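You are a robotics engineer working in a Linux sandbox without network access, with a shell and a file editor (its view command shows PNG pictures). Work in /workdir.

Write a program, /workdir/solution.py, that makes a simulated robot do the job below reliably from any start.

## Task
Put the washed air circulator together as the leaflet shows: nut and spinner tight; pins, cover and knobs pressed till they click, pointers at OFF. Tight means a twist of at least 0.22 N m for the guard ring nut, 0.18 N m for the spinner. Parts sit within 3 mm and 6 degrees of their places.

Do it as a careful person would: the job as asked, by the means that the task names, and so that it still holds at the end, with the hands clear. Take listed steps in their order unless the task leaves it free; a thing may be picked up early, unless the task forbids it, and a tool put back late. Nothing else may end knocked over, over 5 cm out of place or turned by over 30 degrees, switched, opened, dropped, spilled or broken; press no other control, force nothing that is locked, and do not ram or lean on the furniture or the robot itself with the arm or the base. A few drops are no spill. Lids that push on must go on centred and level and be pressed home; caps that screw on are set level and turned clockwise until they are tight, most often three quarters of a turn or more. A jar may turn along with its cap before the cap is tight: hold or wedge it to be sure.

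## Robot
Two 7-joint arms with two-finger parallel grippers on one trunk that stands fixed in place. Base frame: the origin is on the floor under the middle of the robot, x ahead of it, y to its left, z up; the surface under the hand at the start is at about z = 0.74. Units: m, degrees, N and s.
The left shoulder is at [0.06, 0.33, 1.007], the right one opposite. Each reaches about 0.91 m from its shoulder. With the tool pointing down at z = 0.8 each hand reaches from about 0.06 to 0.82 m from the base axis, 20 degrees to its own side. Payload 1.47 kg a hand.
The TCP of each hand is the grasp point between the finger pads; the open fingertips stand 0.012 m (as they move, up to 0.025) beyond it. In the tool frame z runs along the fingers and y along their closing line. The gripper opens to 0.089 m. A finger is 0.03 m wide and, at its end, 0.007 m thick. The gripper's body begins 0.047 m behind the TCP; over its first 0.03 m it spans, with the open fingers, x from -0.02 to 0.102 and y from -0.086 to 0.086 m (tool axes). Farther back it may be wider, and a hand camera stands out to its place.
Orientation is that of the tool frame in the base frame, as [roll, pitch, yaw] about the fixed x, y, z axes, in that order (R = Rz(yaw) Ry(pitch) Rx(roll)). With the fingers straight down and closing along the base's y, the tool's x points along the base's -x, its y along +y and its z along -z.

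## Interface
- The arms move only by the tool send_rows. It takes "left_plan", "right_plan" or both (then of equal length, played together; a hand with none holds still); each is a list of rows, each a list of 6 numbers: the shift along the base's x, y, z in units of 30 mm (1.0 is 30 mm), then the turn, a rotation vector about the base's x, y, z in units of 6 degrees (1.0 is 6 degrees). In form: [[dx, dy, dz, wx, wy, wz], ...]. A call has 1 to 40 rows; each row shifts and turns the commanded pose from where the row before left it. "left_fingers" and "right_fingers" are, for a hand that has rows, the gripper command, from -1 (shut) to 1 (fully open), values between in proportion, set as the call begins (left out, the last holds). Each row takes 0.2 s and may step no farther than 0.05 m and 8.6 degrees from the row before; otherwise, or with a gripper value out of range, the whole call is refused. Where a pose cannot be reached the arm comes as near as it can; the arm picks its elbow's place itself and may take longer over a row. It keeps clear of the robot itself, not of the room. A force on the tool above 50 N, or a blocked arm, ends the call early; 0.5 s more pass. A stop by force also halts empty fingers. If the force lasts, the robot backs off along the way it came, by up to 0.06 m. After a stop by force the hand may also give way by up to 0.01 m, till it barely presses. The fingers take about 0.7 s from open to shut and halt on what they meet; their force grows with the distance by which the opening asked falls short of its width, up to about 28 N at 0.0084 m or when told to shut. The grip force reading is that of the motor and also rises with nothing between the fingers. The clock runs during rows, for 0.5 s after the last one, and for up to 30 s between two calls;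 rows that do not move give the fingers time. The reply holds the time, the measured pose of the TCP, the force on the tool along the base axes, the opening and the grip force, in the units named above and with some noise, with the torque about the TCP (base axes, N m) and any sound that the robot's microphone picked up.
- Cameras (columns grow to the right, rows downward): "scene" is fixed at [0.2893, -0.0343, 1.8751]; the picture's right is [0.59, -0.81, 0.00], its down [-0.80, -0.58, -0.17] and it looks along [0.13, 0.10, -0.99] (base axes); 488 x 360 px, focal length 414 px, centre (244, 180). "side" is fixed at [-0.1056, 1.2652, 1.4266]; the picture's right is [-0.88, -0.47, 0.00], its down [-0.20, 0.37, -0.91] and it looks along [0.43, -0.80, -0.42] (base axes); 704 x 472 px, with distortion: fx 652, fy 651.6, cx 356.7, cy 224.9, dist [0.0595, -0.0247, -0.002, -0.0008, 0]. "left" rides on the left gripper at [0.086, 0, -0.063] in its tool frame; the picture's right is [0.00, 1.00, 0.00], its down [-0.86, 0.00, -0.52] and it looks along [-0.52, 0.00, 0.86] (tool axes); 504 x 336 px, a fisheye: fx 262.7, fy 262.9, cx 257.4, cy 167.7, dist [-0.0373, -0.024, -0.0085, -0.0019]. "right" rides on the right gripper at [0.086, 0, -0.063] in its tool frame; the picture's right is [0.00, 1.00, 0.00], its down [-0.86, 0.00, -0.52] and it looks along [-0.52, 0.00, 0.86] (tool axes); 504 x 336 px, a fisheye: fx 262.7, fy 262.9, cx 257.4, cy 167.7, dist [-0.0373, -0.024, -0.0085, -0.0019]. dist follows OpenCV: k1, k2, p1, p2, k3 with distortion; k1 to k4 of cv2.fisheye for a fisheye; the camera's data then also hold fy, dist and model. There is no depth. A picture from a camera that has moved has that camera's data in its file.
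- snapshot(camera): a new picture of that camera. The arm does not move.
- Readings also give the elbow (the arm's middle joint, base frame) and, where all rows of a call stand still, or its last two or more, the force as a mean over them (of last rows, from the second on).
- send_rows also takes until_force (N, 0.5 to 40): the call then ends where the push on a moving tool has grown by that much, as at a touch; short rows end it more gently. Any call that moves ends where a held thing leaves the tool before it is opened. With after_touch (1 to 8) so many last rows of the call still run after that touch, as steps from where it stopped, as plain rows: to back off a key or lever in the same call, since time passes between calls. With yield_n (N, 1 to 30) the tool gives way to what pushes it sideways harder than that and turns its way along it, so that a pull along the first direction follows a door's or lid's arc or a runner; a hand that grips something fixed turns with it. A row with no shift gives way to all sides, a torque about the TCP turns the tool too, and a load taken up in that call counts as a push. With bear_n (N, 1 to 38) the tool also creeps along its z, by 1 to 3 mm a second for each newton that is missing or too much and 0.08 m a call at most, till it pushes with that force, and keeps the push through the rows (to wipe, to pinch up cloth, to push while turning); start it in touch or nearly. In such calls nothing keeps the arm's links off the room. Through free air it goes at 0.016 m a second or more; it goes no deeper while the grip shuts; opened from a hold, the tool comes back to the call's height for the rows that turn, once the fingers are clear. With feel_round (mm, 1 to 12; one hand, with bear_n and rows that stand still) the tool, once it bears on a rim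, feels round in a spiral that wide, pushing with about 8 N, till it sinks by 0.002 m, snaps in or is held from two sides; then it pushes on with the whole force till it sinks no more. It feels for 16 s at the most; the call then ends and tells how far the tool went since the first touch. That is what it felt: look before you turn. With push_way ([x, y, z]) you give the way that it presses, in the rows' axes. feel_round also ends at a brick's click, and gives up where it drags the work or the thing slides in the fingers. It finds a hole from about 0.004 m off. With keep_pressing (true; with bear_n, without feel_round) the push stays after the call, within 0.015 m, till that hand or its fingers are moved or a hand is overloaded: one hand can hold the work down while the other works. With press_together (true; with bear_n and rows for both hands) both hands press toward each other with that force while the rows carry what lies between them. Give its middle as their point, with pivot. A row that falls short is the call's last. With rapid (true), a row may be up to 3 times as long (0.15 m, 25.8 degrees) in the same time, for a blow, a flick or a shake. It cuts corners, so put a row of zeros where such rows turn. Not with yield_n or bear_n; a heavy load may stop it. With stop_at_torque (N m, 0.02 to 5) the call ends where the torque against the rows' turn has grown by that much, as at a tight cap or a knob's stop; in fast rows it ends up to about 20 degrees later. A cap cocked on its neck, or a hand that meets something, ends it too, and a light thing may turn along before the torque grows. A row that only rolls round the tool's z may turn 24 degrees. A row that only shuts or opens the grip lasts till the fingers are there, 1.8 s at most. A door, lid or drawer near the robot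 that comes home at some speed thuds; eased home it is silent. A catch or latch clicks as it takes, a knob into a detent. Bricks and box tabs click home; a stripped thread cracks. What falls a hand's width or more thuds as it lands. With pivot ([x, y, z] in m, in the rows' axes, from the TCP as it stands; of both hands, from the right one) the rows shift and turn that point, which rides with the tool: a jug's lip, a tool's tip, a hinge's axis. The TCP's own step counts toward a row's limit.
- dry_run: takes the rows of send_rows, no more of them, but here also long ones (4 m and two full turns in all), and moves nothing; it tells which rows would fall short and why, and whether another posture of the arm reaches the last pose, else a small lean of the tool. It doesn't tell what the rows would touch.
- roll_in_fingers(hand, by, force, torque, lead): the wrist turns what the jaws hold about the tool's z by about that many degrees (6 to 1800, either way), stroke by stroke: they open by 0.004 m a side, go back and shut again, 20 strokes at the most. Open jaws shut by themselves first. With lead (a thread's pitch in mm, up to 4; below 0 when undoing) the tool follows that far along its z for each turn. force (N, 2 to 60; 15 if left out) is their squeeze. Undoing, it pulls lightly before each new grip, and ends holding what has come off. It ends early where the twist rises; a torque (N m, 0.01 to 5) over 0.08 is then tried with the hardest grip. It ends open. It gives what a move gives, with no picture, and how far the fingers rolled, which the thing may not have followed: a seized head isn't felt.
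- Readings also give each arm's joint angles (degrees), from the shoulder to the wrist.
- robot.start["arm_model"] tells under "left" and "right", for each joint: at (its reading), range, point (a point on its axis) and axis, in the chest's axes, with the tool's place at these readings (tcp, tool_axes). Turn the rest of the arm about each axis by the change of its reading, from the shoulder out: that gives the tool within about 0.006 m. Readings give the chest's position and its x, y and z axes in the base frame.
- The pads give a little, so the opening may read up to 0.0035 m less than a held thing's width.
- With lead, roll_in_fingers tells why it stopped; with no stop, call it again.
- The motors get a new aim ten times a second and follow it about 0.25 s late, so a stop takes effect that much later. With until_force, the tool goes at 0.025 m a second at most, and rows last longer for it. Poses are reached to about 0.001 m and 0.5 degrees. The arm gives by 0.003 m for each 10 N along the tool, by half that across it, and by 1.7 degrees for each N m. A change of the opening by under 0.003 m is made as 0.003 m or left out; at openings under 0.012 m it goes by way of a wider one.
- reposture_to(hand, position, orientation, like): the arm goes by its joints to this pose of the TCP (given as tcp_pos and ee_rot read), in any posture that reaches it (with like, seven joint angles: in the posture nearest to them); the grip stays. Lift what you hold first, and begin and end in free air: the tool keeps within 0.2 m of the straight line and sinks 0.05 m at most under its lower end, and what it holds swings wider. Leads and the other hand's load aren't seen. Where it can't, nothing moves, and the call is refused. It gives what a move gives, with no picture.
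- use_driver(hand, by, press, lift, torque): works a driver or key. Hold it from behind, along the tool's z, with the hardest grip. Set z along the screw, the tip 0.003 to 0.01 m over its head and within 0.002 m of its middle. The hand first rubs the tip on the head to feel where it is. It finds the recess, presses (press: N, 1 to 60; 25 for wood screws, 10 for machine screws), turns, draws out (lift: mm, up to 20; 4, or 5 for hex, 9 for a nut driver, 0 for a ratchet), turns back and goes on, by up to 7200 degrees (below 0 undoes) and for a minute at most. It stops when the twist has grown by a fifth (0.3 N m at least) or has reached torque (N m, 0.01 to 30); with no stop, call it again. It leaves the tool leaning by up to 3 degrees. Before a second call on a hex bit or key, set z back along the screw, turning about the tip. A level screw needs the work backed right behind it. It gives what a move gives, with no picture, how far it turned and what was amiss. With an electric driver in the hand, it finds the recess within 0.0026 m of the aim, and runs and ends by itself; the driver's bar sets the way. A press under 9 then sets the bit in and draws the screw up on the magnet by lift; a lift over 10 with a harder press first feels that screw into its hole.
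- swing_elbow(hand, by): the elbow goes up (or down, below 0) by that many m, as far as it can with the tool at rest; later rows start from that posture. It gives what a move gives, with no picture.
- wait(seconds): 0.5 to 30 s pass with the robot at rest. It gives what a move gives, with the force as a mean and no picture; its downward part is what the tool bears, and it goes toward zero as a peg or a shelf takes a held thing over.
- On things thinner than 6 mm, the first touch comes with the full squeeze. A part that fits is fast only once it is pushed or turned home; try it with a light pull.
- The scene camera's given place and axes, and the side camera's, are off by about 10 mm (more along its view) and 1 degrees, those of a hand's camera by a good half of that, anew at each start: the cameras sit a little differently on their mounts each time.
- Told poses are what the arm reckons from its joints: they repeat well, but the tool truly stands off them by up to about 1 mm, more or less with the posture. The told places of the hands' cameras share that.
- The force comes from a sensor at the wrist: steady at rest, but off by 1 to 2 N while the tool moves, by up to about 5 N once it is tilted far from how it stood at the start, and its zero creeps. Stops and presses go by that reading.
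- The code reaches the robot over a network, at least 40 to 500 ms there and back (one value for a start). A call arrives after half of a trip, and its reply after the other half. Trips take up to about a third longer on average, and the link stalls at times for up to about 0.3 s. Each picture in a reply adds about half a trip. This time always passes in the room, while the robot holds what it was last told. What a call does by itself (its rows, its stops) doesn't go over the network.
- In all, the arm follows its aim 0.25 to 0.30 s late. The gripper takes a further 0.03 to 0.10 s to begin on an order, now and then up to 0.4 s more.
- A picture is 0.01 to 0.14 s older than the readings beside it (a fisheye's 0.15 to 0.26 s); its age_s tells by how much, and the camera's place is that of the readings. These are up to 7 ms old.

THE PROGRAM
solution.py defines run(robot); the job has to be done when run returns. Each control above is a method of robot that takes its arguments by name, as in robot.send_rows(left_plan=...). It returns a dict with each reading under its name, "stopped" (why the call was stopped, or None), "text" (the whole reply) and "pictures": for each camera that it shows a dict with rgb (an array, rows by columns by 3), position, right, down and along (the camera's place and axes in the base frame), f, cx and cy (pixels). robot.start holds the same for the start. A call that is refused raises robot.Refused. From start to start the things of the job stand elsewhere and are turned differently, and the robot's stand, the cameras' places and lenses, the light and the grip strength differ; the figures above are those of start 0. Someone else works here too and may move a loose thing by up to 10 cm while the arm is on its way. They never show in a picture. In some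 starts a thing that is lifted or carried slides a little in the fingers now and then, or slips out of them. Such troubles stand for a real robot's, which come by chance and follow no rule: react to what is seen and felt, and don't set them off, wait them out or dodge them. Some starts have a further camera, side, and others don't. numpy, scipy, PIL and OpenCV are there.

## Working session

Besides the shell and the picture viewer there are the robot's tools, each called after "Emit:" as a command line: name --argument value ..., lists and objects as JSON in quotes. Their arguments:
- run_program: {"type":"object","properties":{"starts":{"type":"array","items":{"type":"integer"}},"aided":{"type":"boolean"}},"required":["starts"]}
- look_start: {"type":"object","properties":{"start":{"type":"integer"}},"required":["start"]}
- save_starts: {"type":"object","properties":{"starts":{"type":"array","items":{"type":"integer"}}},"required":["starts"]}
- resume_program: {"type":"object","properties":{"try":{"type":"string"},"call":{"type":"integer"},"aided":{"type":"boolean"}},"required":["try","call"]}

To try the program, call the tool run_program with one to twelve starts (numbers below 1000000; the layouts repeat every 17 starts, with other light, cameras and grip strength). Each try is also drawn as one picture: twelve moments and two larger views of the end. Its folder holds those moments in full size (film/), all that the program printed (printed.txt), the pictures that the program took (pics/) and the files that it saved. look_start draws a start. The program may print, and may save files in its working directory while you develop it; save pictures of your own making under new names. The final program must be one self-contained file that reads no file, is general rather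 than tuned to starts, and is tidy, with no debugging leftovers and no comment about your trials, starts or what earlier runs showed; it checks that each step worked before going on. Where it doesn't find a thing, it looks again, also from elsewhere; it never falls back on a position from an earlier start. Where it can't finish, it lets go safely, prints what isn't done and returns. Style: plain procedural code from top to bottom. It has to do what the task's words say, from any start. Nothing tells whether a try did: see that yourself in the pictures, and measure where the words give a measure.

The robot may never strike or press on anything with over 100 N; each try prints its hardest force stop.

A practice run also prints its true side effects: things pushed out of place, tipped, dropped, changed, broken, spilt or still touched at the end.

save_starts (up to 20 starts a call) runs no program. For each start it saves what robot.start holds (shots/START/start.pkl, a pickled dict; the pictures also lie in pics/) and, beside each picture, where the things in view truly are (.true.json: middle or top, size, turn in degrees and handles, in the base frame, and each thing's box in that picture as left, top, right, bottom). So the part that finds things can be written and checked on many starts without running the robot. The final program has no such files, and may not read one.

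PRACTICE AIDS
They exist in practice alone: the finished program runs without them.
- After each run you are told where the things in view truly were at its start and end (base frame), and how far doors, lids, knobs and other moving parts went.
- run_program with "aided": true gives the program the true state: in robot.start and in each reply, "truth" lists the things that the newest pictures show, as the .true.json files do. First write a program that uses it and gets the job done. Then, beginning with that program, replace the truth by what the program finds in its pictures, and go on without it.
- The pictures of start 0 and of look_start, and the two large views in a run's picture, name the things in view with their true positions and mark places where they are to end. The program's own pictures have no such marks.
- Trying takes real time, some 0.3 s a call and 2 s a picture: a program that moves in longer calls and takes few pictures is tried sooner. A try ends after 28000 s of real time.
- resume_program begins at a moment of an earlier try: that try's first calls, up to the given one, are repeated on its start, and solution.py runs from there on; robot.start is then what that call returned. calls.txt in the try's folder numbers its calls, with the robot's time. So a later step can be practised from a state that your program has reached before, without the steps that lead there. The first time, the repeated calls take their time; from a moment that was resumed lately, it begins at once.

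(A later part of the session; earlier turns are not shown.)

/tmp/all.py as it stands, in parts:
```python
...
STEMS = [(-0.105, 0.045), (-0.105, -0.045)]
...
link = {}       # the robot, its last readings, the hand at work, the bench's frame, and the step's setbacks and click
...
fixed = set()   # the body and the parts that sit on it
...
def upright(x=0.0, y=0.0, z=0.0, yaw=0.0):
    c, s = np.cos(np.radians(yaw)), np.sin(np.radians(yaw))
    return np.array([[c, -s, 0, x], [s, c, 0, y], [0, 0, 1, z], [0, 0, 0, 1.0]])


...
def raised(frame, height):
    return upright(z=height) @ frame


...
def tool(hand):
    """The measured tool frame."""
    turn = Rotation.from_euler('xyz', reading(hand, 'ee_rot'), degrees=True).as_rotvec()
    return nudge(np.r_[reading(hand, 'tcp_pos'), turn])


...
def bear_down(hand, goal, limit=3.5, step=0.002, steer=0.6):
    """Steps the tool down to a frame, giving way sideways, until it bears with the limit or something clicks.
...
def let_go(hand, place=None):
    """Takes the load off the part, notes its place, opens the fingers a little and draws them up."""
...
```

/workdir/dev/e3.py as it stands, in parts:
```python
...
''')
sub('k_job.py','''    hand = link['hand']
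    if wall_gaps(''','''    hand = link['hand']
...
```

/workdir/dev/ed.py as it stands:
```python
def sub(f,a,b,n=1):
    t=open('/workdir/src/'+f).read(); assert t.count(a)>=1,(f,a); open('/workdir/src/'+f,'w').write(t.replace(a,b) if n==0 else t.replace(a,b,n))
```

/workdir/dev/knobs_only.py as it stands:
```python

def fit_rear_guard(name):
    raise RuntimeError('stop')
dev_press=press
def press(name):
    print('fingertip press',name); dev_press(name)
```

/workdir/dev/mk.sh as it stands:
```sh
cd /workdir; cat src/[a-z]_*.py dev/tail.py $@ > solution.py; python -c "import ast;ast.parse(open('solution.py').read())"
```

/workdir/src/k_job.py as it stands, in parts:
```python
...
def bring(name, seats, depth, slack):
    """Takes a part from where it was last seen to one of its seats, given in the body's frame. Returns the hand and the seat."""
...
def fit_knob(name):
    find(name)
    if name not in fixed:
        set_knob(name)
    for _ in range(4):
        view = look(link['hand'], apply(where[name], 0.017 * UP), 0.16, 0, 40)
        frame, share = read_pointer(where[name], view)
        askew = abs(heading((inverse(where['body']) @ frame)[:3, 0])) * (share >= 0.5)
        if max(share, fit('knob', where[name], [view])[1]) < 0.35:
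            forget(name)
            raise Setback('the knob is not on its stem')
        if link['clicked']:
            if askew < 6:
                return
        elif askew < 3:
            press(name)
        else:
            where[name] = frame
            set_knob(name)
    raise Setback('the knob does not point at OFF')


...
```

```bash
cd /workdir && cat > /tmp/chkf.py <<'EOF'
import numpy as np
L=np.array([(-.098,0),(.049,-.0849),(.049,.0849)]);S=np.array([(-.105,.045),(-.105,-.045)])
def check(D):
  for s,(b,r,f,sp,c,P,K) in D.items():
    a=np.radians(b[2]+90);R=np.array([[np.cos(a),np.sin(a)],[-np.sin(a),np.cos(a)]])
    loc=lambda p:R@(np.array(p[:2])-b[:2])-(.025,0)
    n=lambda v:np.linalg.norm(v,axis=-1)
    e=[n(loc(r)-(.0043,0)),n(loc(f)+(.009,0)),n(loc(sp)),n(loc(c))]+[n(loc(p)-L).min() for p in P]+[n(loc(k)-S).min() for k in K]
    print(s,'worst offset %.1f mm'%(1000*max(e)),'worst turn',max(abs(x[2]-b[2]) for x in [r,f]+K))
EOF
cd /tmp && python - <<'EOF'
from chkf import check
check({
712:((.643,.091,-90),(.673,.091,-90),(.659,.091,-90),(.668,.091),(.668,.091),[(.571,.09),(.718,.006),(.717,.176)],[(.563,.046,-90),(.563,.136,-90)]),
713:((.685,.144,-92),(.714,.142,-92),(.7,.143,-92),(.71,.143),(.709,.143),[(.756,.056),(.612,.145),(.761,.226)],[(.606,.192,-92),(.603,.102,-93)]),
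714:((.444,.139,-90),(.473,.139,-90),(.46,.14,-90),(.469,.139),(.469,.14),[(.518,.224),(.518,.054),(.371,.139)],[(.364,.095,-90),(.365,.185,-90)]),
715:((.595,.093,-97),(.624,.089,-97),(.611,.091,-97),(.62,.09),(.619,.09),[(.523,.102),(.68,.167),(.658,-.001)],[(.521,.148,-97),(.51,.059,-97)]),
716:((.596,.095,-102),(.625,.088,-101),(.612,.091,-101),(.62,.09),(.62,.089),[(.685,.163),(.653,-.004),(.525,.108)],[(.526,.155,-101),(.508,.066,-101)]),
717:((.691,.145,-90),(.72,.146,-90),(.706,.147,-90),(.716,.145),(.715,.146),[(.766,.23),(.618,.147),(.764,.061)],[(.611,.19,-90),(.611,.1,-90)]),
718:((.593,.092,-94),(.622,.089,-94),(.609,.091,-94),(.618,.09),(.617,.09),[(.661,.002),(.52,.097),(.673,.171)],[(.517,.143,-94),(.51,.053,-94)]),
719:((.645,.14,-90),(.674,.14,-89),(.66,.14,-89),(.67,.14),(.669,.14),[(.572,.139),(.718,.225),(.719,.055)],[(.565,.095,-89),(.564,.185,-91)]),
720:((.635,.153,-92),(.664,.152,-92),(.65,.152,-92),(.66,.152),(.659,.152),[(.712,.235),(.706,.065),(.562,.155)],[(.553,.111,-92),(.556,.201,-92)]),
721:((.587,.093,-93),(.616,.091,-93),(.603,.092,-93),(.612,.091),(.612,.092),[(.657,.004),(.666,.173),(.515,.096)],[(.505,.052,-94),(.51,.142,-94)]),
722:((.444,.141,-90),(.473,.141,-90),(.46,.141,-90),(.469,.141),(.469,.142),[(.519,.057),(.517,.226),(.371,.14)],[(.364,.186,-89),(.364,.096,-89)]),
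723:((.695,.091,-90),(.725,.091,-90),(.711,.091,-90),(.72,.091),(.72,.091),[(.623,.091),(.77,.176),(.769,.006)],[(.615,.136,-91),(.615,.046,-90)])})
EOF
cd /workdir; for s in 715 720; do echo == $s; python - <<EOF
L=[l.split() for l in open('runs/068_start$s/calls.txt')]
L=[l for l in L if l[0].isdigit()]
print(' '.join('%s:%s%.1f'%(a[0],a[3][:2],float(b[1])-float(a[1])) for a,b in zip(L[100:260],L[101:261])))
EOF
done; head -3 runs/068_start715/calls.txt
```

```text
712 worst offset 1.4 mm worst turn 0
713 worst offset 1.5 mm worst turn 1
714 worst offset 1.4 mm worst turn 0
715 worst offset 1.7 mm worst turn 0
716 worst offset 2.3 mm worst turn 1
717 worst offset 2.2 mm worst turn 0
718 worst offset 1.0 mm worst turn 0
719 worst offset 1.0 mm worst turn 1
720 worst offset 1.1 mm worst turn 0
721 worst offset 1.2 mm worst turn 1
722 worst offset 1.3 mm worst turn 1
723 worst offset 1.0 mm worst turn 1
== 715
101:se1.1 102:se1.1 103:se0.1 104:sn1.2 105:se1.1 106:se1.0 107:se1.2 108:se1.1 109:se1.0 110:se1.9 111:se1.2 112:se2.2 113:re1.4 114:re1.1 115:se1.3 116:se0.1 117:sn3.0 118:re1.0 119:se2.4 120:re1.1 121:se0.1 122:sn2.2 123:re1.9 124:se0.1 125:sn9.2 126:re1.1 127:se0.2 128:sn4.4 129:re1.2 130:se0.1 131:sn1.5 132:se1.9 133:re1.0 134:se0.2 135:sn5.4 136:se1.1 137:se1.1 138:se1.0 139:se1.1 140:se1.1 141:se1.1 142:se1.3 143:se0.1 144:sn2.0 145:se1.1 146:se1.5 147:re1.3 148:se0.2 149:sn1.5 150:se1.1 151:se1.1 152:se1.1 153:se1.1 154:se1.0 155:se1.1 156:se1.1 157:se1.1 158:se1.0 159:se1.1 160:se0.1 161:sn1.2 162:se1.2 163:se1.1 164:se1.1 165:se1.0 166:se1.1 167:se1.1 168:se1.5 169:se1.2 170:se1.6 171:re1.3 172:se1.9 173:se1.1 174:se1.1 175:se1.0 176:se1.1 177:se1.1 178:se1.1 179:se1.1 180:se1.1 181:se1.0 182:se1.1 183:se1.1 184:se1.1 185:se1.9 186:se1.1 187:se3.6 188:re1.0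 189:se1.3 190:se0.2 191:sn1.2 192:se3.6 193:re1.2 194:se0.1 195:sn2.8 196:re1.1 197:se0.1 198:sn2.2 199:re1.1 200:se0.1 201:sn7.9 202:re1.9 203:se3.3 204:re1.3 205:se0.1 206:sn4.3 207:re1.1 208:se0.1 209:sn1.5 210:se1.5 211:se2.5 212:re2.1 213:se0.1 214:sn2.1 215:re1.2 216:se1.2 217:se0.2 218:sn1.4 219:se2.7 220:re1.3 221:se0.2 222:sn1.7 223:se2.2 224:re1.1 225:se3.1 226:re1.1 227:se0.2 228:sn1.4 229:re1.1 230:se0.2 231:sn7.8 232:re0.9 233:re1.1 234:se0.2 235:sn4.4 236:re1.2 237:re1.0 238:se0.2 239:sn1.6 240:se2.2 241:se3.8 242:re2.1 243:se0.1 244:sn2.1 245:se1.1 246:se1.1 247:se1.1 248:se1.1 249:se1.1 250:se1.0 251:se1.1 252:se0.2 253:sn1.9 254:se1.8 255:se1.3 256:re1.5 257:se0.1 258:sn1.6 259:se1.1 260:se1.1
== 720
101:se1.2 102:se1.3 103:se1.3 104:se1.2 105:se0.4 106:sn1.7 107:se1.4 108:se1.5 109:se1.2 110:se1.4 111:se1.2 112:se1.3 113:se1.2 114:se1.3 115:se1.3 116:se1.2 117:se1.3 118:se1.3 119:se2.1 120:se1.3 121:se1.2 122:se1.3 123:se1.2 124:se1.2 125:se0.4 126:sn1.5 127:se1.3 128:se1.2 129:se1.3 130:se1.2 131:se1.3 132:se1.3 133:se1.4 134:se2.0 135:se1.5 136:se2.9 137:re1.9 138:re1.3 139:se1.5 140:se0.3 141:sn3.1 142:re1.3 143:se2.5 144:se1.8 145:re2.5 146:re3.2 147:se0.4 148:sn1.7 149:re1.3 150:se0.3 151:sn8.9 152:se1.7 153:re1.6 154:re2.0 155:se3.0 156:re1.5 157:se0.3 158:sn5.0 159:re1.3 160:se0.4 161:sn1.8 162:se2.0 163:se2.2 164:re2.5 165:se0.4 166:sn2.4 167:se1.2 168:se1.3 169:se1.3 170:se1.3 171:se1.2 172:se1.3 173:se1.5 174:se0.3 175:sn2.2 176:se1.7 177:se1.3 178:re1.2 179:se0.3 180:sn2.0 181:se1.2 182:se1.4 183:se1.4 184:se1.3 185:se1.3 186:se0.4 187:sn1.8 188:se2.2 189:se2.3 190:se1.3 191:se1.3 192:se1.3 193:se1.3 194:se1.4 195:se1.2 196:se1.2 197:se1.3 198:se1.3 199:se1.2 200:se1.3 201:se0.3 202:sn1.5 203:se1.3 204:se1.3 205:se1.3 206:se1.2 207:se1.3 208:se1.3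 209:se1.2 210:se2.1 211:se1.3 212:se2.2 213:re1.3 214:se1.5 215:se0.3 216:sn2.3 217:re1.4 218:se0.3 219:sn4.7 220:re1.2 221:se0.3 222:sn5.0 223:re1.3 224:se0.3 225:sn1.8 226:se1.7 227:se2.5 228:re2.1 229:se0.3 230:sn2.7 231:se1.2 232:se1.3 233:se1.3 234:se1.2 235:se1.3 236:se1.3 237:se1.3 238:se1.2 239:se1.3 240:se2.0 241:se2.6 242:re2.1 243:se1.7 244:se0.3 245:sn2.4 246:re2.1 247:se0.3 248:sn6.3 249:re1.3 250:se0.4 251:sn4.3 252:re1.2 253:re1.2 254:se0.3 255:sn2.1 256:se1.6 257:se4.5 258:re2.0 259:se0.3 260:sn2.6
1 4.0 s reposture_to
2 7.9 s reposture_to
3 9.0 s send_rows
```

View /workdir/runs/068_start715/film.png

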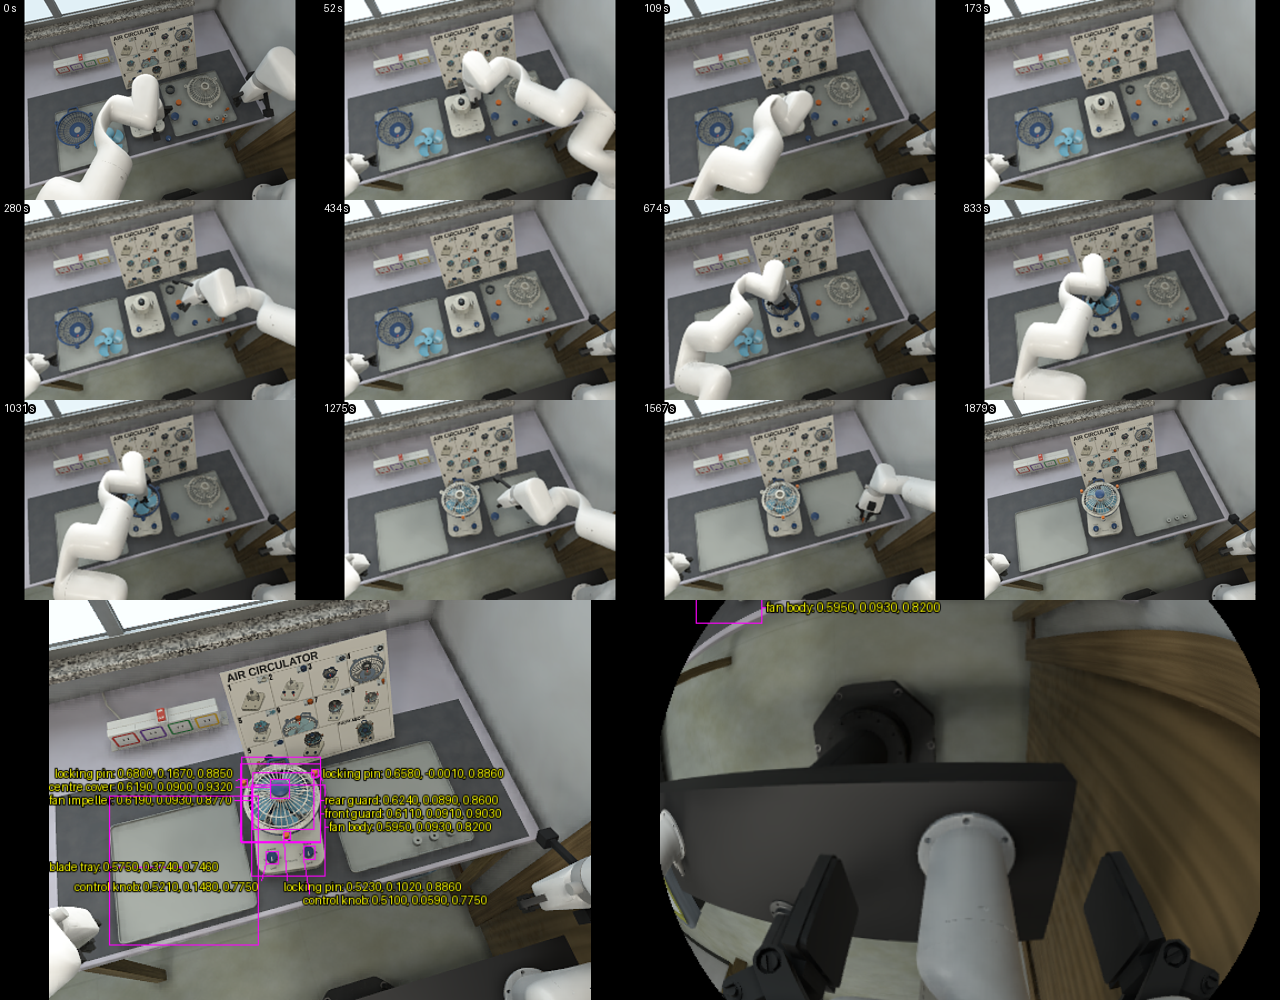

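```bash
cd /workdir && ls -d runs/061*; n=$(grep -n "> press" runs/061_start624/log.txt | cut -d: -f1 | tr '\n' ' '); echo $n; awk '/> fit_knob knob 2/,/fit_rear_guard/' runs/061_start624/log.txt | awk '/> insert/,0' | sed -E 's/ q3 .* ey [0-9.-]+//' | cut -c1-150 | head -90
```

```text
runs/061_start213
runs/061_start216
runs/061_start220
runs/061_start223
runs/061_start227
runs/061_start230
runs/061_start233
runs/061_start236
runs/061_start239
runs/061_start504
runs/061_start513
runs/061_start624
188
```

```bash
cd /workdir && sh dev/mk.sh dev/knobs_only.py
```

```text
(no output)
```

Emit:
run_program --starts '[715,720]'

```text
start 715: the program ran to its end; ended at 257 s after 179 calls; force stops 0; side effects: none; picture: runs/069_start715/film.png
truly, at the start (base frame, m): fan body middle [0.595, 0.09, 0.82], turned -90.0 degrees; rear guard middle [0.612, 0.436, 0.764], turned -90.0 degrees; fan impeller middle [0.505, 0.29, 0.757], turned -90.0 degrees; front guard middle [0.633, -0.253, 0.771], turned -90.0 degrees; guard ring nut middle [0.695, -0.08, 0.751], turned -90.0 degrees; spinner middle [0.607, -0.1, 0.753], turned 174.0 degrees; centre cover middle [0.538, -0.058, 0.753], turned -173.0 degrees; locking pin middle [0.47, -0.215, 0.76], turned -90.0 degrees; locking pin middle [0.451, -0.287, 0.751], turned -30.0 degrees; locking pin middle [0.501, -0.327, 0.751], turned -71.0 degrees; control knob middle [0.438, 0.007, 0.748], turned -78.0 degrees; control knob middle [0.477, -0.145, 0.752], turned -90.0 degrees; guard tray middle [0.59, -0.195, 0.75], turned -90.0 degrees; blade tray middle [0.575, 0.374, 0.746], turned -90.0 degrees
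truly, at the end (base frame, m): fan body middle [0.595, 0.09, 0.82], turned -90.0 degrees; rear guard middle [0.612, 0.436, 0.764], turned -90.0 degrees; fan impeller middle [0.505, 0.29, 0.757], turned -90.0 degrees; front guard middle [0.633, -0.253, 0.771], turned -90.0 degrees; guard ring nut middle [0.695, -0.08, 0.751], turned -90.0 degrees; spinner middle [0.607, -0.1, 0.753], turned 174.0 degrees; centre cover middle [0.538, -0.058, 0.753], turned -173.0 degrees; locking pin middle [0.47, -0.215, 0.76], turned -90.0 degrees; locking pin middle [0.452, -0.285, 0.751], turned 54.0 degrees; locking pin middle [0.504, -0.327, 0.751], turned 14.0 degrees; control knob middle [0.515, 0.135, 0.775], turned -90.0 degrees; control knob middle [0.515, 0.045, 0.775], turned -90.0 degrees; guard tray middle [0.59, -0.195, 0.75], turned -90.0 degrees; blade tray middle [0.575, 0.374, 0.746], turned -90.0 degrees; fan leaflet middle [0.871, -0.055, 0.873], turned -87.0 degrees
RuntimeError('stop')

start 720: the program ran to its end; ended at 349 s after 218 calls; force stops 0; side effects: none; picture: runs/069_start720/film.png
truly, at the start (base frame, m): fan body middle [0.635, 0.153, 0.82], turned -91.0 degrees; rear guard middle [0.677, 0.487, 0.764], turned -90.0 degrees; fan impeller middle [0.569, 0.341, 0.757], turned -90.0 degrees; front guard middle [0.669, -0.19, 0.771], turned -91.0 degrees; guard ring nut middle [0.733, -0.018, 0.751], turned -91.0 degrees; spinner middle [0.674, -0.005, 0.753], turned -18.0 degrees; centre cover middle [0.59, -0.039, 0.753], turned 37.0 degrees; locking pin middle [0.539, -0.133, 0.751], turned 144.0 degrees; locking pin middle [0.547, -0.202, 0.751], turned 105.0 degrees; locking pin middle [0.531, -0.331, 0.747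], turned -6.0 degrees; control knob middle [0.514, 0.0, 0.752], turned -108.0 degrees; control knob middle [0.514, -0.081, 0.752], turned -91.0 degrees; guard tray middle [0.627, -0.132, 0.75], turned -91.0 degrees
truly, at the end (base frame, m): fan body middle [0.635, 0.153, 0.82], turned -91.0 degrees; rear guard middle [0.677, 0.487, 0.764], turned -90.0 degrees; fan impeller middle [0.569, 0.341, 0.757], turned -90.0 degrees; front guard middle [0.669, -0.19, 0.771], turned -91.0 degrees; guard ring nut middle [0.733, -0.018, 0.751], turned -91.0 degrees; spinner middle [0.674, -0.005, 0.753], turned -18.0 degrees; centre cover middle [0.59, -0.039, 0.753], turned 37.0 degrees; locking pin middle [0.54, -0.131, 0.751], turned 58.0 degrees; locking pin middle [0.549, -0.201, 0.751], turned 20.0 degrees; locking pin middle [0.531, -0.331, 0.747], turned -6.0 degrees; control knob middle [0.554, 0.109, 0.775], turned -91.0 degrees; control knob middle [0.555, 0.199, 0.775], turned -92.0 degrees; guard tray middle [0.627, -0.132, 0.75], turned -91.0 degrees; blade tray middle [0.64, 0.425, 0.746], turned -90.0 degrees; fan leaflet middle [0.931, -0.005, 0.873], turned -90.0 degrees
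RuntimeError('stop')
```

```bash
cd /workdir && cp dev/final3.py solution.py; for s in 715 720; do echo == $s; grep -E -B8 "snap'|passed its limit" runs/069_start$s/log.txt | sed -E 's/ q3 .* ey [0-9.-]+//' | cut -c1-150; done
```

```text
== 715
 152.5 #101     . send l 2  (0.5150 0.1341 0.8029 s-74 l-0) F [-0.1, 0.4, -0.3] Tz 0.01 o 0.0259  
 153.6 #102     . send l 2  (0.5151 0.1340 0.7996 s-74 l-0) F [-0.3, 0.1, -0.5] Tz 0.01 o 0.0259  
 154.7 #103     . send l 2  (0.5153 0.1340 0.7991 s-74 l-0) F [-1.2, 0.8, 2.3] Tz 0.02 o 0.0259  
 155.8 #104     . send l 2  (0.5155 0.1342 0.7992 s-74 l-0) F [-2.2, 1.1, 3.7] Tz 0.02 o 0.0259  
 155.8 #105   fit pointer moved [ 0.3  0.1 -0. ] share 0.90 
 157.1 #106   . send l 2  (0.5154 0.1343 0.7992 s-74 l0) F [-3.1, 1.7, 8.7] Tz 0.02 o 0.0259  
 158.2 #107   . send l 2  (0.5154 0.1344 0.7991 s-74 l0) F [-4.4, 2.5, 13.7] Tz 0.02 o 0.0259  
 159.3 #108   . send l 2  (0.5154 0.1344 0.7990 s-74 l0) F [-3.5, 2.6, 17.6] Tz 0.02 o 0.0259  
 160.4 #109   . send l 2  (0.5151 0.1343 0.7979 s-74 l0) F [-4.3, 2.0, 21.1] Tz 0.01 o 0.0259  {'heard': 'snap'}
--
 237.4 #162     . send l 2  (0.5151 0.0444 0.7982 s-15 l0) F [-0.5, 0.7, 1.3] Tz 0.0 o 0.0259  
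 238.5 #163     . send l 2  (0.5152 0.0444 0.7982 s-15 l0) F [-1.4, 1.4, 3.7] Tz 0.0 o 0.0259  
 238.5 #164   fit pointer moved [-0.2  0.1 -0. ] share 0.98 
 239.9 #165   . send l 2  (0.5152 0.0444 0.7982 s-15 l0) F [-2.3, 2.3, 8.6] Tz 0.0 o 0.0259  
 241.0 #166   . send l 2  (0.5151 0.0445 0.7981 s-15 l0) F [-3.0, 3.1, 13.2] Tz 0.0 o 0.0259  
 242.1 #167   . send l 2  (0.5150 0.0445 0.7981 s-15 l1) F [-3.6, 2.8, 17.7] Tz 0.0 o 0.0259  
 243.1 #168   . send l 2  (0.5150 0.0446 0.7980 s-15 l1) F [-2.3, 1.7, 20.9] Tz 0.0 o 0.0259  
 244.2 #169   . send l 2  (0.5150 0.0446 0.7977 s-15 l1) F [-4.7, 3.1, 26.0] Tz 0.0 o 0.0259  
 245.3 #170   . send l 2  (0.5148 0.0450 0.7935 s-15 l1) F [-0.1, 1.2, 21.7] Tz 0.01 o 0.0259  {'heard': 'snap'}
== 720
 208.9 #125     . send l 2  (0.5574 0.1993 0.7995 s14 l1) F [-0.8, 0.0, 3.1] Tz 0.02 o 0.026  
 210.2 #126     . send l 2  (0.5574 0.1993 0.7995 s14 l1) F [-1.9, -0.5, 4.5] Tz 0.01 o 0.026  
 210.2 #127   fit pointer moved [-0.9 -0.4 -0. ] share 1.00 
 211.9 #128   . send l 2  (0.5574 0.1993 0.7994 s14 l1) F [-3.2, 0.1, 9.7] Tz 0.0 o 0.026  
 213.1 #129   . send l 2  (0.5573 0.1992 0.7994 s14 l1) F [-3.7, 0.6, 14.2] Tz 0.01 o 0.026  
 214.4 #130   . send l 2  (0.5573 0.1992 0.7993 s14 l1) F [-4.6, 1.5, 18.7] Tz 0.01 o 0.026  
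 215.6 #131   . send l 2  (0.5572 0.1993 0.7992 s14 l1) F [-3.7, 1.0, 22.3] Tz 0.02 o 0.026  
 216.9 #132   . send l 2  (0.5570 0.1992 0.7984 s14 l1) F [-4.2, 0.2, 26.0] Tz 0.01 o 0.026  
 218.1 #133   . send l 2  (0.5569 0.1995 0.7937 s14 l2) F [2.2, -0.7, 20.3] Tz -0.04 o 0.026  {'heard': 'snap'}
--
 327.8 #202     . send l 2  (0.5551 0.1087 0.8007 s-46 l8) F [-1.0, -0.6, 1.9] Tz 0.02 o 0.026  
 329.0 #203     . send l 2  (0.5552 0.1087 0.8007 s-46 l8) F [-1.6, -0.2, 4.3] Tz 0.03 o 0.026  
 329.0 #204   fit pointer moved [ 0.1 -0.2  0. ] share 0.66 
 330.8 #205   . send l 2  (0.5552 0.1085 0.8006 s-46 l8) F [-2.5, 0.6, 8.8] Tz 0.01 o 0.026  
 332.1 #206   . send l 2  (0.5552 0.1085 0.8006 s-46 l8) F [-3.6, 1.7, 13.6] Tz 0.02 o 0.026  
 333.3 #207   . send l 2  (0.5551 0.1085 0.8005 s-46 l9) F [-3.7, 1.4, 17.4] Tz 0.02 o 0.026  
 334.6 #208   . send l 2  (0.5550 0.1086 0.8005 s-46 l9) F [-3.9, 0.9, 21.0] Tz 0.03 o 0.026  
 335.9 #209   . send l 2  (0.5549 0.1086 0.8003 s-46 l9) F [-4.1, 0.7, 25.4] Tz 0.02 o 0.026  
 337.1 #210   . send l 2  (0.5548 0.1087 0.7964 s-46 l9) F [0.2, -0.4, 22.2] Tz 0.01 o 0.026  {'heard': 'snap'}
```

```bash
cd /workdir && cat > solution.py <<'EOF'
def run(robot):
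    s = robot.start
    print({k: v for k, v in s.items() if k.endswith(('tcp_pos', 'wrist_force', 'opening')) or k in ('heard', 'stopped', 'stops so far')})
EOF
```

```text
(no output)
```

Emit:
resume_program --try "068_start720" --call 208

```text
start 720: the program ran to its end; ended at 341 s after 0 calls; force stops 0; side effects: ac speed is still touched; picture: runs/070_start720/film.png
truly, at the start (base frame, m): fan body middle [0.635, 0.153, 0.82], turned -91.0 degrees; rear guard middle [0.677, 0.487, 0.764], turned -90.0 degrees; fan impeller middle [0.569, 0.341, 0.757], turned -90.0 degrees; front guard middle [0.669, -0.19, 0.771], turned -91.0 degrees; guard ring nut middle [0.733, -0.018, 0.751], turned -91.0 degrees; spinner middle [0.674, -0.005, 0.753], turned -18.0 degrees; centre cover middle [0.59, -0.039, 0.753], turned 37.0 degrees; locking pin middle [0.539, -0.133, 0.751], turned 144.0 degrees; locking pin middle [0.547, -0.202, 0.751], turned 105.0 degrees; locking pin middle [0.531, -0.331, 0.747], turned -6.0 degrees; control knob middle [0.514, 0.0, 0.752], turned -108.0 degrees; control knob middle [0.514, -0.081, 0.752], turned -91.0 degrees; guard tray middle [0.627, -0.132, 0.75], turned -91.0 degrees
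truly, at the end (base frame, m): fan body middle [0.635, 0.153, 0.82], turned -91.0 degrees; rear guard middle [0.677, 0.487, 0.764], turned -90.0 degrees; fan impeller middle [0.569, 0.341, 0.757], turned -90.0 degrees; front guard middle [0.669, -0.19, 0.771], turned -91.0 degrees; guard ring nut middle [0.733, -0.018, 0.751], turned -91.0 degrees; spinner middle [0.674, -0.005, 0.753], turned -18.0 degrees; centre cover middle [0.59, -0.039, 0.753], turned 37.0 degrees; locking pin middle [0.54, -0.131, 0.751], turned 58.0 degrees; locking pin middle [0.549, -0.201, 0.751], turned 20.0 degrees; locking pin middle [0.531, -0.331, 0.747], turned -6.0 degrees; control knob middle [0.554, 0.109, 0.775], turned -91.0 degrees; control knob middle [0.555, 0.199, 0.775], turned -91.0 degrees; guard tray middle [0.627, -0.132, 0.75], turned -91.0 degrees; blade tray middle [0.64, 0.425, 0.746], turned -90.0 degrees; fan leaflet middle [0.931, -0.005, 0.873], turned -90.0 degrees
{'stopped': None, 'left_tcp_pos': [0.5546, 0.1086, 0.7962], 'left_wrist_force': [-1.8, 0.0, 23.6], 'left_opening': 0.026, 'right_tcp_pos': [0.2293, -0.3301, 0.9992], 'right_wrist_force': [-0.2, -0.8, -0.1], 'right_opening': 0.0887, 'heard': 'snap'}
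```

Emit:
resume_program --try "068_start715" --call 168

```text
start 715: the program ran to its end; ended at 242 s after 0 calls; force stops 1, the hardest at 50 N; side effects: ac body is still touched; ac timer is still touched; picture: runs/071_start715/film.png
truly, at the start (base frame, m): fan body middle [0.595, 0.09, 0.82], turned -90.0 degrees; rear guard middle [0.612, 0.436, 0.764], turned -90.0 degrees; fan impeller middle [0.505, 0.29, 0.757], turned -90.0 degrees; front guard middle [0.633, -0.253, 0.771], turned -90.0 degrees; guard ring nut middle [0.695, -0.08, 0.751], turned -90.0 degrees; spinner middle [0.607, -0.1, 0.753], turned 174.0 degrees; centre cover middle [0.538, -0.058, 0.753], turned -173.0 degrees; locking pin middle [0.47, -0.215, 0.76], turned -90.0 degrees; locking pin middle [0.451, -0.287, 0.751], turned -30.0 degrees; locking pin middle [0.501, -0.327, 0.751], turned -71.0 degrees; control knob middle [0.438, 0.007, 0.748], turned -78.0 degrees; control knob middle [0.477, -0.145, 0.752], turned -90.0 degrees; guard tray middle [0.59, -0.195, 0.75], turned -90.0 degrees; blade tray middle [0.575, 0.374, 0.746], turned -90.0 degrees
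truly, at the end (base frame, m): fan body middle [0.595, 0.09, 0.82], turned -90.0 degrees; rear guard middle [0.612, 0.436, 0.764], turned -90.0 degrees; fan impeller middle [0.505, 0.29, 0.757], turned -90.0 degrees; front guard middle [0.633, -0.253, 0.771], turned -90.0 degrees; guard ring nut middle [0.695, -0.08, 0.751], turned -90.0 degrees; spinner middle [0.607, -0.1, 0.753], turned 174.0 degrees; centre cover middle [0.538, -0.058, 0.753], turned -173.0 degrees; locking pin middle [0.47, -0.215, 0.76], turned -90.0 degrees; locking pin middle [0.452, -0.285, 0.751], turned 54.0 degrees; locking pin middle [0.504, -0.327, 0.751], turned 14.0 degrees; control knob middle [0.515, 0.135, 0.775], turned -90.0 degrees; control knob middle [0.515, 0.044, 0.777], turned -89.0 degrees; guard tray middle [0.59, -0.195, 0.75], turned -90.0 degrees; blade tray middle [0.575, 0.374, 0.746], turned -90.0 degrees; fan leaflet middle [0.871, -0.055, 0.873], turned -87.0 degrees
{'stopped': 'stopped in row 2 (right hand): the force on the tool passed its limit at 50 N (the readings are from after the stop); the commanded pose is now the measured one', 'left_tcp_pos': [0.3806, 0.4996, 0.9994], 'left_wrist_force': [-0.2, 0.4, -0.6], 'left_opening': 0.089, 'right_tcp_pos': [0.5152, 0.0446, 0.7924], 'right_wrist_force': [0.4, -0.4, 0.3], 'right_opening': 0.0259, 'stops so far': '1, the hardest at 50 N'}
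```

```bash
cd /workdir && cp dev/final3.py solution.py; ls runs/061_start624; ls runs/060_start624 runs/059_start624 2>/dev/null
```

```text
calls.txt
film
film.png
log.txt
pics
printed.txt
snaps.pks
solution.py
runs/060_start624:
calls.txt
film
film.png
pics
printed.txt
solution.py
```

```bash
cd /workdir && cat > solution.py <<'EOF'
def run(robot):
    s = robot.start
    print({k: v for k, v in s.items() if k.endswith(('tcp_pos', 'wrist_force', 'opening')) or k in ('heard', 'stopped', 'stops so far')})
EOF
sed -n 228,246p runs/068_start720/calls.txt | tr '\n' ';'; echo; grep -n snapshot runs/068_start720/calls.txt | awk '{print $1}' | cut -d: -f1 | tr '\n' ' '
```

```text
228 375.0 s reposture_to;229 377.1 s send_rows;230 377.4 s snapshot;231 380.1 s send_rows;232 381.3 s send_rows;233 382.6 s send_rows;234 383.9 s send_rows;235 385.1 s send_rows;236 386.4 s send_rows;237 387.7 s send_rows;238 389.0 s send_rows;239 390.2 s send_rows;240 391.5 s send_rows;241 393.5 s send_rows;242 396.1 s reposture_to;243 398.2 s send_rows;244 399.9 s send_rows;245 400.2 s snapshot;246 402.6 s reposture_to;
7 11 15 19 23 27 30 37 42 45 49 53 58 61 64 67 70 77 80 85 94 99 106 126 141 148 151 158 161 166 175 180 187 202 216 219 222 225 230 245 248 251 255 260 269 274 295 300 307 310 317 320 324 333 338 356 359 428 431 434 438 447 452 484 487 495 498 502 511 516 533 536 598 601 604 607 612 622 627 644 647 650 653 656 660 664 701 704 707 713 722 728 744 747 750 758 761 766 775 780 807 832 835 838 841 844 879 882 885 889 899 906 922 925 928 936 939 944 953 958 989 1018 1021 1024 1027 1030 1067 1070 1073 1077 1086 1092 1109 1112 1115 1123 1126 1131 1141 1146 1154 1185 1211 1214 1222 1225 1230 1239 1244 1260 
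```

Emit:
resume_program --try "068_start720" --call 241

```text
start 720: the program ran to its end; ended at 394 s after 0 calls; force stops 0; side effects: none; picture: runs/072_start720/film.png
truly, at the start (base frame, m): fan body middle [0.635, 0.153, 0.82], turned -91.0 degrees; rear guard middle [0.677, 0.487, 0.764], turned -90.0 degrees; fan impeller middle [0.569, 0.341, 0.757], turned -90.0 degrees; front guard middle [0.669, -0.19, 0.771], turned -91.0 degrees; guard ring nut middle [0.733, -0.018, 0.751], turned -91.0 degrees; spinner middle [0.674, -0.005, 0.753], turned -18.0 degrees; centre cover middle [0.59, -0.039, 0.753], turned 37.0 degrees; locking pin middle [0.539, -0.133, 0.751], turned 144.0 degrees; locking pin middle [0.547, -0.202, 0.751], turned 105.0 degrees; locking pin middle [0.531, -0.331, 0.747], turned -6.0 degrees; control knob middle [0.514, 0.0, 0.752], turned -108.0 degrees; control knob middle [0.514, -0.081, 0.752], turned -91.0 degrees; guard tray middle [0.627, -0.132, 0.75], turned -91.0 degrees
truly, at the end (base frame, m): fan body middle [0.635, 0.153, 0.82], turned -91.0 degrees; rear guard middle [0.649, 0.488, 0.764], turned -89.0 degrees; fan impeller middle [0.569, 0.341, 0.757], turned -90.0 degrees; front guard middle [0.669, -0.19, 0.771], turned -91.0 degrees; guard ring nut middle [0.733, -0.018, 0.751], turned -91.0 degrees; spinner middle [0.674, -0.005, 0.753], turned -18.0 degrees; centre cover middle [0.59, -0.039, 0.753], turned 37.0 degrees; locking pin middle [0.54, -0.131, 0.751], turned 58.0 degrees; locking pin middle [0.549, -0.201, 0.751], turned 20.0 degrees; locking pin middle [0.531, -0.331, 0.747], turned -6.0 degrees; control knob middle [0.554, 0.109, 0.775], turned -91.0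 degrees; control knob middle [0.555, 0.199, 0.775], turned -91.0 degrees; blade tray middle [0.64, 0.425, 0.746], turned -90.0 degrees
{'stopped': None, 'left_tcp_pos': [0.6118, 0.548, 0.8298], 'left_wrist_force': [-0.2, 0.2, -0.1], 'left_opening': 0.006, 'right_tcp_pos': [0.2297, -0.33, 0.9991], 'right_wrist_force': [0.1, -0.6, 0.2], 'right_opening': 0.0887}
```

```bash
cd /workdir && cp dev/final3.py solution.py
```

```text
(no output)
```

```bash
cd /workdir && cat > solution.py <<'EOF'
def run(robot):
    s = robot.start
    print({k: v for k, v in s.items() if k.endswith(('tcp_pos', 'wrist_force', 'opening')) or k in ('heard', 'stopped', 'stops so far')})
EOF
python - <<EOF
L=[l.split() for l in open('/workdir/runs/068_start720/calls.txt')]
for lo,hi in ((778,834),(956,1020),(1152,1213),(1242,1277)):
    print(' '.join('%s:%s%.1f'%(b[0],b[3][:2],float(b[1])-float(a[1])) for a,b in zip(L[lo:hi],L[lo+1:hi+1]))); print()
EOF
```

```text
780:sn0.3 781:se2.0 782:se1.3 783:se1.3 784:se1.3 785:se1.2 786:se1.2 787:se1.3 788:se1.2 789:se1.3 790:se1.3 791:se1.2 792:se1.3 793:se1.3 794:se1.2 795:se1.2 796:se1.4 797:se1.2 798:se1.3 799:se1.2 800:se1.3 801:se1.2 802:se2.2 803:se1.6 804:re2.3 805:se1.2 806:se1.7 807:sn0.4 808:se1.8 809:se1.3 810:re2.2 811:se1.2 812:se1.9 813:se1.2 814:se1.3 815:se1.3 816:se1.2 817:se1.3 818:se1.3 819:se1.3 820:se1.3 821:se1.2 822:se1.3 823:se1.2 824:se2.0 825:se1.4 826:re2.8 827:se2.1 828:se2.6 829:re1.9 830:re1.7 831:se2.5 832:sn0.3 833:re1.6 834:se1.3 835:sn0.3

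958:sn0.3 959:se1.9 960:se1.3 961:se1.3 962:se1.3 963:se1.3 964:se1.2 965:se1.3 966:se1.3 967:se1.2 968:se1.2 969:se1.3 970:se1.3 971:se1.3 972:se1.2 973:se1.3 974:se1.2 975:se1.3 976:se1.2 977:se1.3 978:se1.2 979:se1.3 980:se1.2 981:se1.4 982:se1.3 983:se1.3 984:se2.0 985:se1.8 986:re1.6 987:se1.3 988:se1.5 989:sn0.4 990:se1.8 991:se1.3 992:re1.5 993:se1.5 994:se1.7 995:se1.2 996:se1.3 997:se1.2 998:se1.3 999:se1.2 1000:se1.3 1001:se1.3 1002:se1.2 1003:se1.3 1004:se1.2 1005:se1.3 1006:se1.2 1007:se1.3 1008:se1.2 1009:se1.3 1010:se1.7 1011:se1.5 1012:re2.4 1013:se1.3 1014:se3.2 1015:re1.8 1016:re1.7 1017:se2.6 1018:sn0.4 1019:re1.6 1020:se1.3 1021:sn0.3

1154:sn0.4 1155:se1.6 1156:se1.4 1157:se1.5 1158:se1.2 1159:se1.3 1160:se1.3 1161:se1.3 1162:se1.2 1163:se1.3 1164:se1.3 1165:se1.4 1166:se1.2 1167:se1.3 1168:se1.2 1169:se1.4 1170:se1.2 1171:se1.3 1172:se1.3 1173:se1.2 1174:se1.3 1175:se1.2 1176:se1.3 1177:se1.3 1178:se1.2 1179:se1.3 1180:se2.0 1181:se1.9 1182:re2.1 1183:se1.3 1184:se1.5 1185:sn0.3 1186:se1.9 1187:se1.3 1188:re1.8 1189:se1.4 1190:se1.8 1191:se1.3 1192:se1.3 1193:se1.3 1194:se1.2 1195:se1.3 1196:se1.2 1197:se1.3 1198:se1.3 1199:se1.2 1200:se1.3 1201:se1.3 1202:se1.2 1203:se2.1 1204:se1.3 1205:re2.7 1206:se1.3 1207:se2.6 1208:re1.8 1209:re1.6 1210:se2.4 1211:sn0.3 1212:re1.9 1213:se1.2 1214:sn0.4

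1244:sn0.3 1245:se2.0 1246:se1.2 1247:se1.3 1248:se1.2 1249:se1.4 1250:se1.4 1251:se1.2 1252:se1.2 1253:se1.4 1254:se1.3 1255:se2.1 1256:se1.6 1257:re2.0 1258:se1.2 1259:se1.5 1260:sn0.3 1261:se1.9 1262:re2.3 1263:se1.3 1264:se1.9 1265:se1.2 1266:se1.3 1267:se1.2 1268:se1.3 1269:se1.2 1270:se1.3 1271:se1.3 1272:se1.2 1273:se1.3 1274:se1.8 1275:se1.3 1276:re2.3 1277:se1.3
```

Emit:
resume_program --try "068_start720" --call 780

```text
start 720: the program ran to its end; ended at 1473 s after 0 calls; force stops 0; side effects: ac pin is still touched; picture: runs/073_start720/film.png
truly, at the start (base frame, m): fan body middle [0.635, 0.153, 0.82], turned -91.0 degrees; rear guard middle [0.677, 0.487, 0.764], turned -90.0 degrees; fan impeller middle [0.569, 0.341, 0.757], turned -90.0 degrees; front guard middle [0.669, -0.19, 0.771], turned -91.0 degrees; guard ring nut middle [0.733, -0.018, 0.751], turned -91.0 degrees; spinner middle [0.674, -0.005, 0.753], turned -18.0 degrees; centre cover middle [0.59, -0.039, 0.753], turned 37.0 degrees; locking pin middle [0.539, -0.133, 0.751], turned 144.0 degrees; locking pin middle [0.547, -0.202, 0.751], turned 105.0 degrees; locking pin middle [0.531, -0.331, 0.747], turned -6.0 degrees; control knob middle [0.514, 0.0, 0.752], turned -108.0 degrees; control knob middle [0.514, -0.081, 0.752], turned -91.0 degrees; guard tray middle [0.627, -0.132, 0.75], turned -91.0 degrees
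truly, at the end (base frame, m): fan body middle [0.635, 0.153, 0.82], turned -92.0 degrees; rear guard middle [0.664, 0.152, 0.86], turned -92.0 degrees; fan impeller middle [0.661, 0.15, 0.877], turned -152.0 degrees; front guard middle [0.65, 0.153, 0.903], turned -92.0 degrees; guard ring nut middle [0.66, 0.152, 0.85], turned -83.0 degrees; spinner middle [0.66, 0.152, 0.899], turned 21.0 degrees; centre cover middle [0.59, -0.039, 0.753], turned 37.0 degrees; locking pin middle [0.54, -0.131, 0.751], turned 58.0 degrees; locking pin middle [0.549, -0.201, 0.751], turned 20.0 degrees; locking pin middle [0.561, 0.158, 0.911], turned 89.0 degrees; control knob middle [0.553, 0.111, 0.775], turned -92.0 degrees; control knob middle [0.556, 0.201, 0.775], turned -92.0 degrees; blade tray middle [0.64, 0.425, 0.746], turned -90.0 degrees; guard tray middle [0.627, -0.132, 0.75], turned -91.0 degrees; fan leaflet middle [0.931, -0.005, 0.873], turned -90.0 degrees
{'stopped': None, 'left_tcp_pos': [0.5502, 0.1556, 0.9403], 'left_wrist_force': [-0.4, -0.4, -0.2], 'left_opening': 0.0136, 'right_tcp_pos': [0.2295, -0.3303, 1.0003], 'right_wrist_force': [-1.2, -1.6, 1.2], 'right_opening': 0.0887}
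```

```bash
cd /workdir && cp solution.py /tmp/probe.py; cp dev/final3.py solution.py
```

```text
(no output)
```

```bash
cd /workdir/dev && python - <<'EOF'
from ed import sub
sub('k_job.py', '''        if link['clicked']:
            if askew < 6:
                return
        elif askew < 3:
''', '''        if link['clicked'] and askew < 6:
            return
        if askew < 3:
''')
EOF
cat > askew.py <<'EOF'

dev_set=set_knob; dev_done=set()
def set_knob(name):
    if name in dev_done or name!='knob 1':
        print('set',name,'clicked',link['clicked']); return dev_set(name)
    dev_done.add(name)
    hand, seat = bring(name, upright(*STEMS[int(name[-1]) - 1], 0.028, 12)[None], 0.010, 0.002)
    bear_down(hand, raised(tool(hand), -0.005), 34, 0.003)
    fixed.add(name); let_go(hand, seat)
dev_fit_knob=fit_knob
def fit_knob(name):
    if name=='knob 2': raise RuntimeError('stop')
    dev_fit_knob(name)
EOF
cd /workdir; sed -n 22,52p src/k_job.py; sh dev/mk.sh dev/knobs_only.py dev/askew.py
```

```text
def set_knob(name):
    """Puts a knob on its stem and, if it points at OFF, pushes it home while the fingers still keep it from turning."""
    hand, seat = bring(name, upright(*STEMS[int(name[-1]) - 1], 0.028)[None], 0.010, 0.002)
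    frame, share = read_pointer(load(hand), snap(hand))
    if share > 0.5 and abs(heading((inverse(seat) @ frame)[:3, 0])) < 3:
        bear_down(hand, raised(tool(hand), -0.005), 34, 0.003)
    fixed.add(name)
    let_go(hand, seat)


def fit_knob(name):
    find(name)
    if name not in fixed:
        set_knob(name)
    for _ in range(4):
        view = look(link['hand'], apply(where[name], 0.017 * UP), 0.16, 0, 40)
        frame, share = read_pointer(where[name], view)
        askew = abs(heading((inverse(where['body']) @ frame)[:3, 0])) * (share >= 0.5)
        if max(share, fit('knob', where[name], [view])[1]) < 0.35:
            forget(name)
            raise Setback('the knob is not on its stem')
        if link['clicked'] and askew < 6:
            return
        if askew < 3:
            press(name)
        else:
            where[name] = frame
            set_knob(name)
    raise Setback('the knob does not point at OFF')
```

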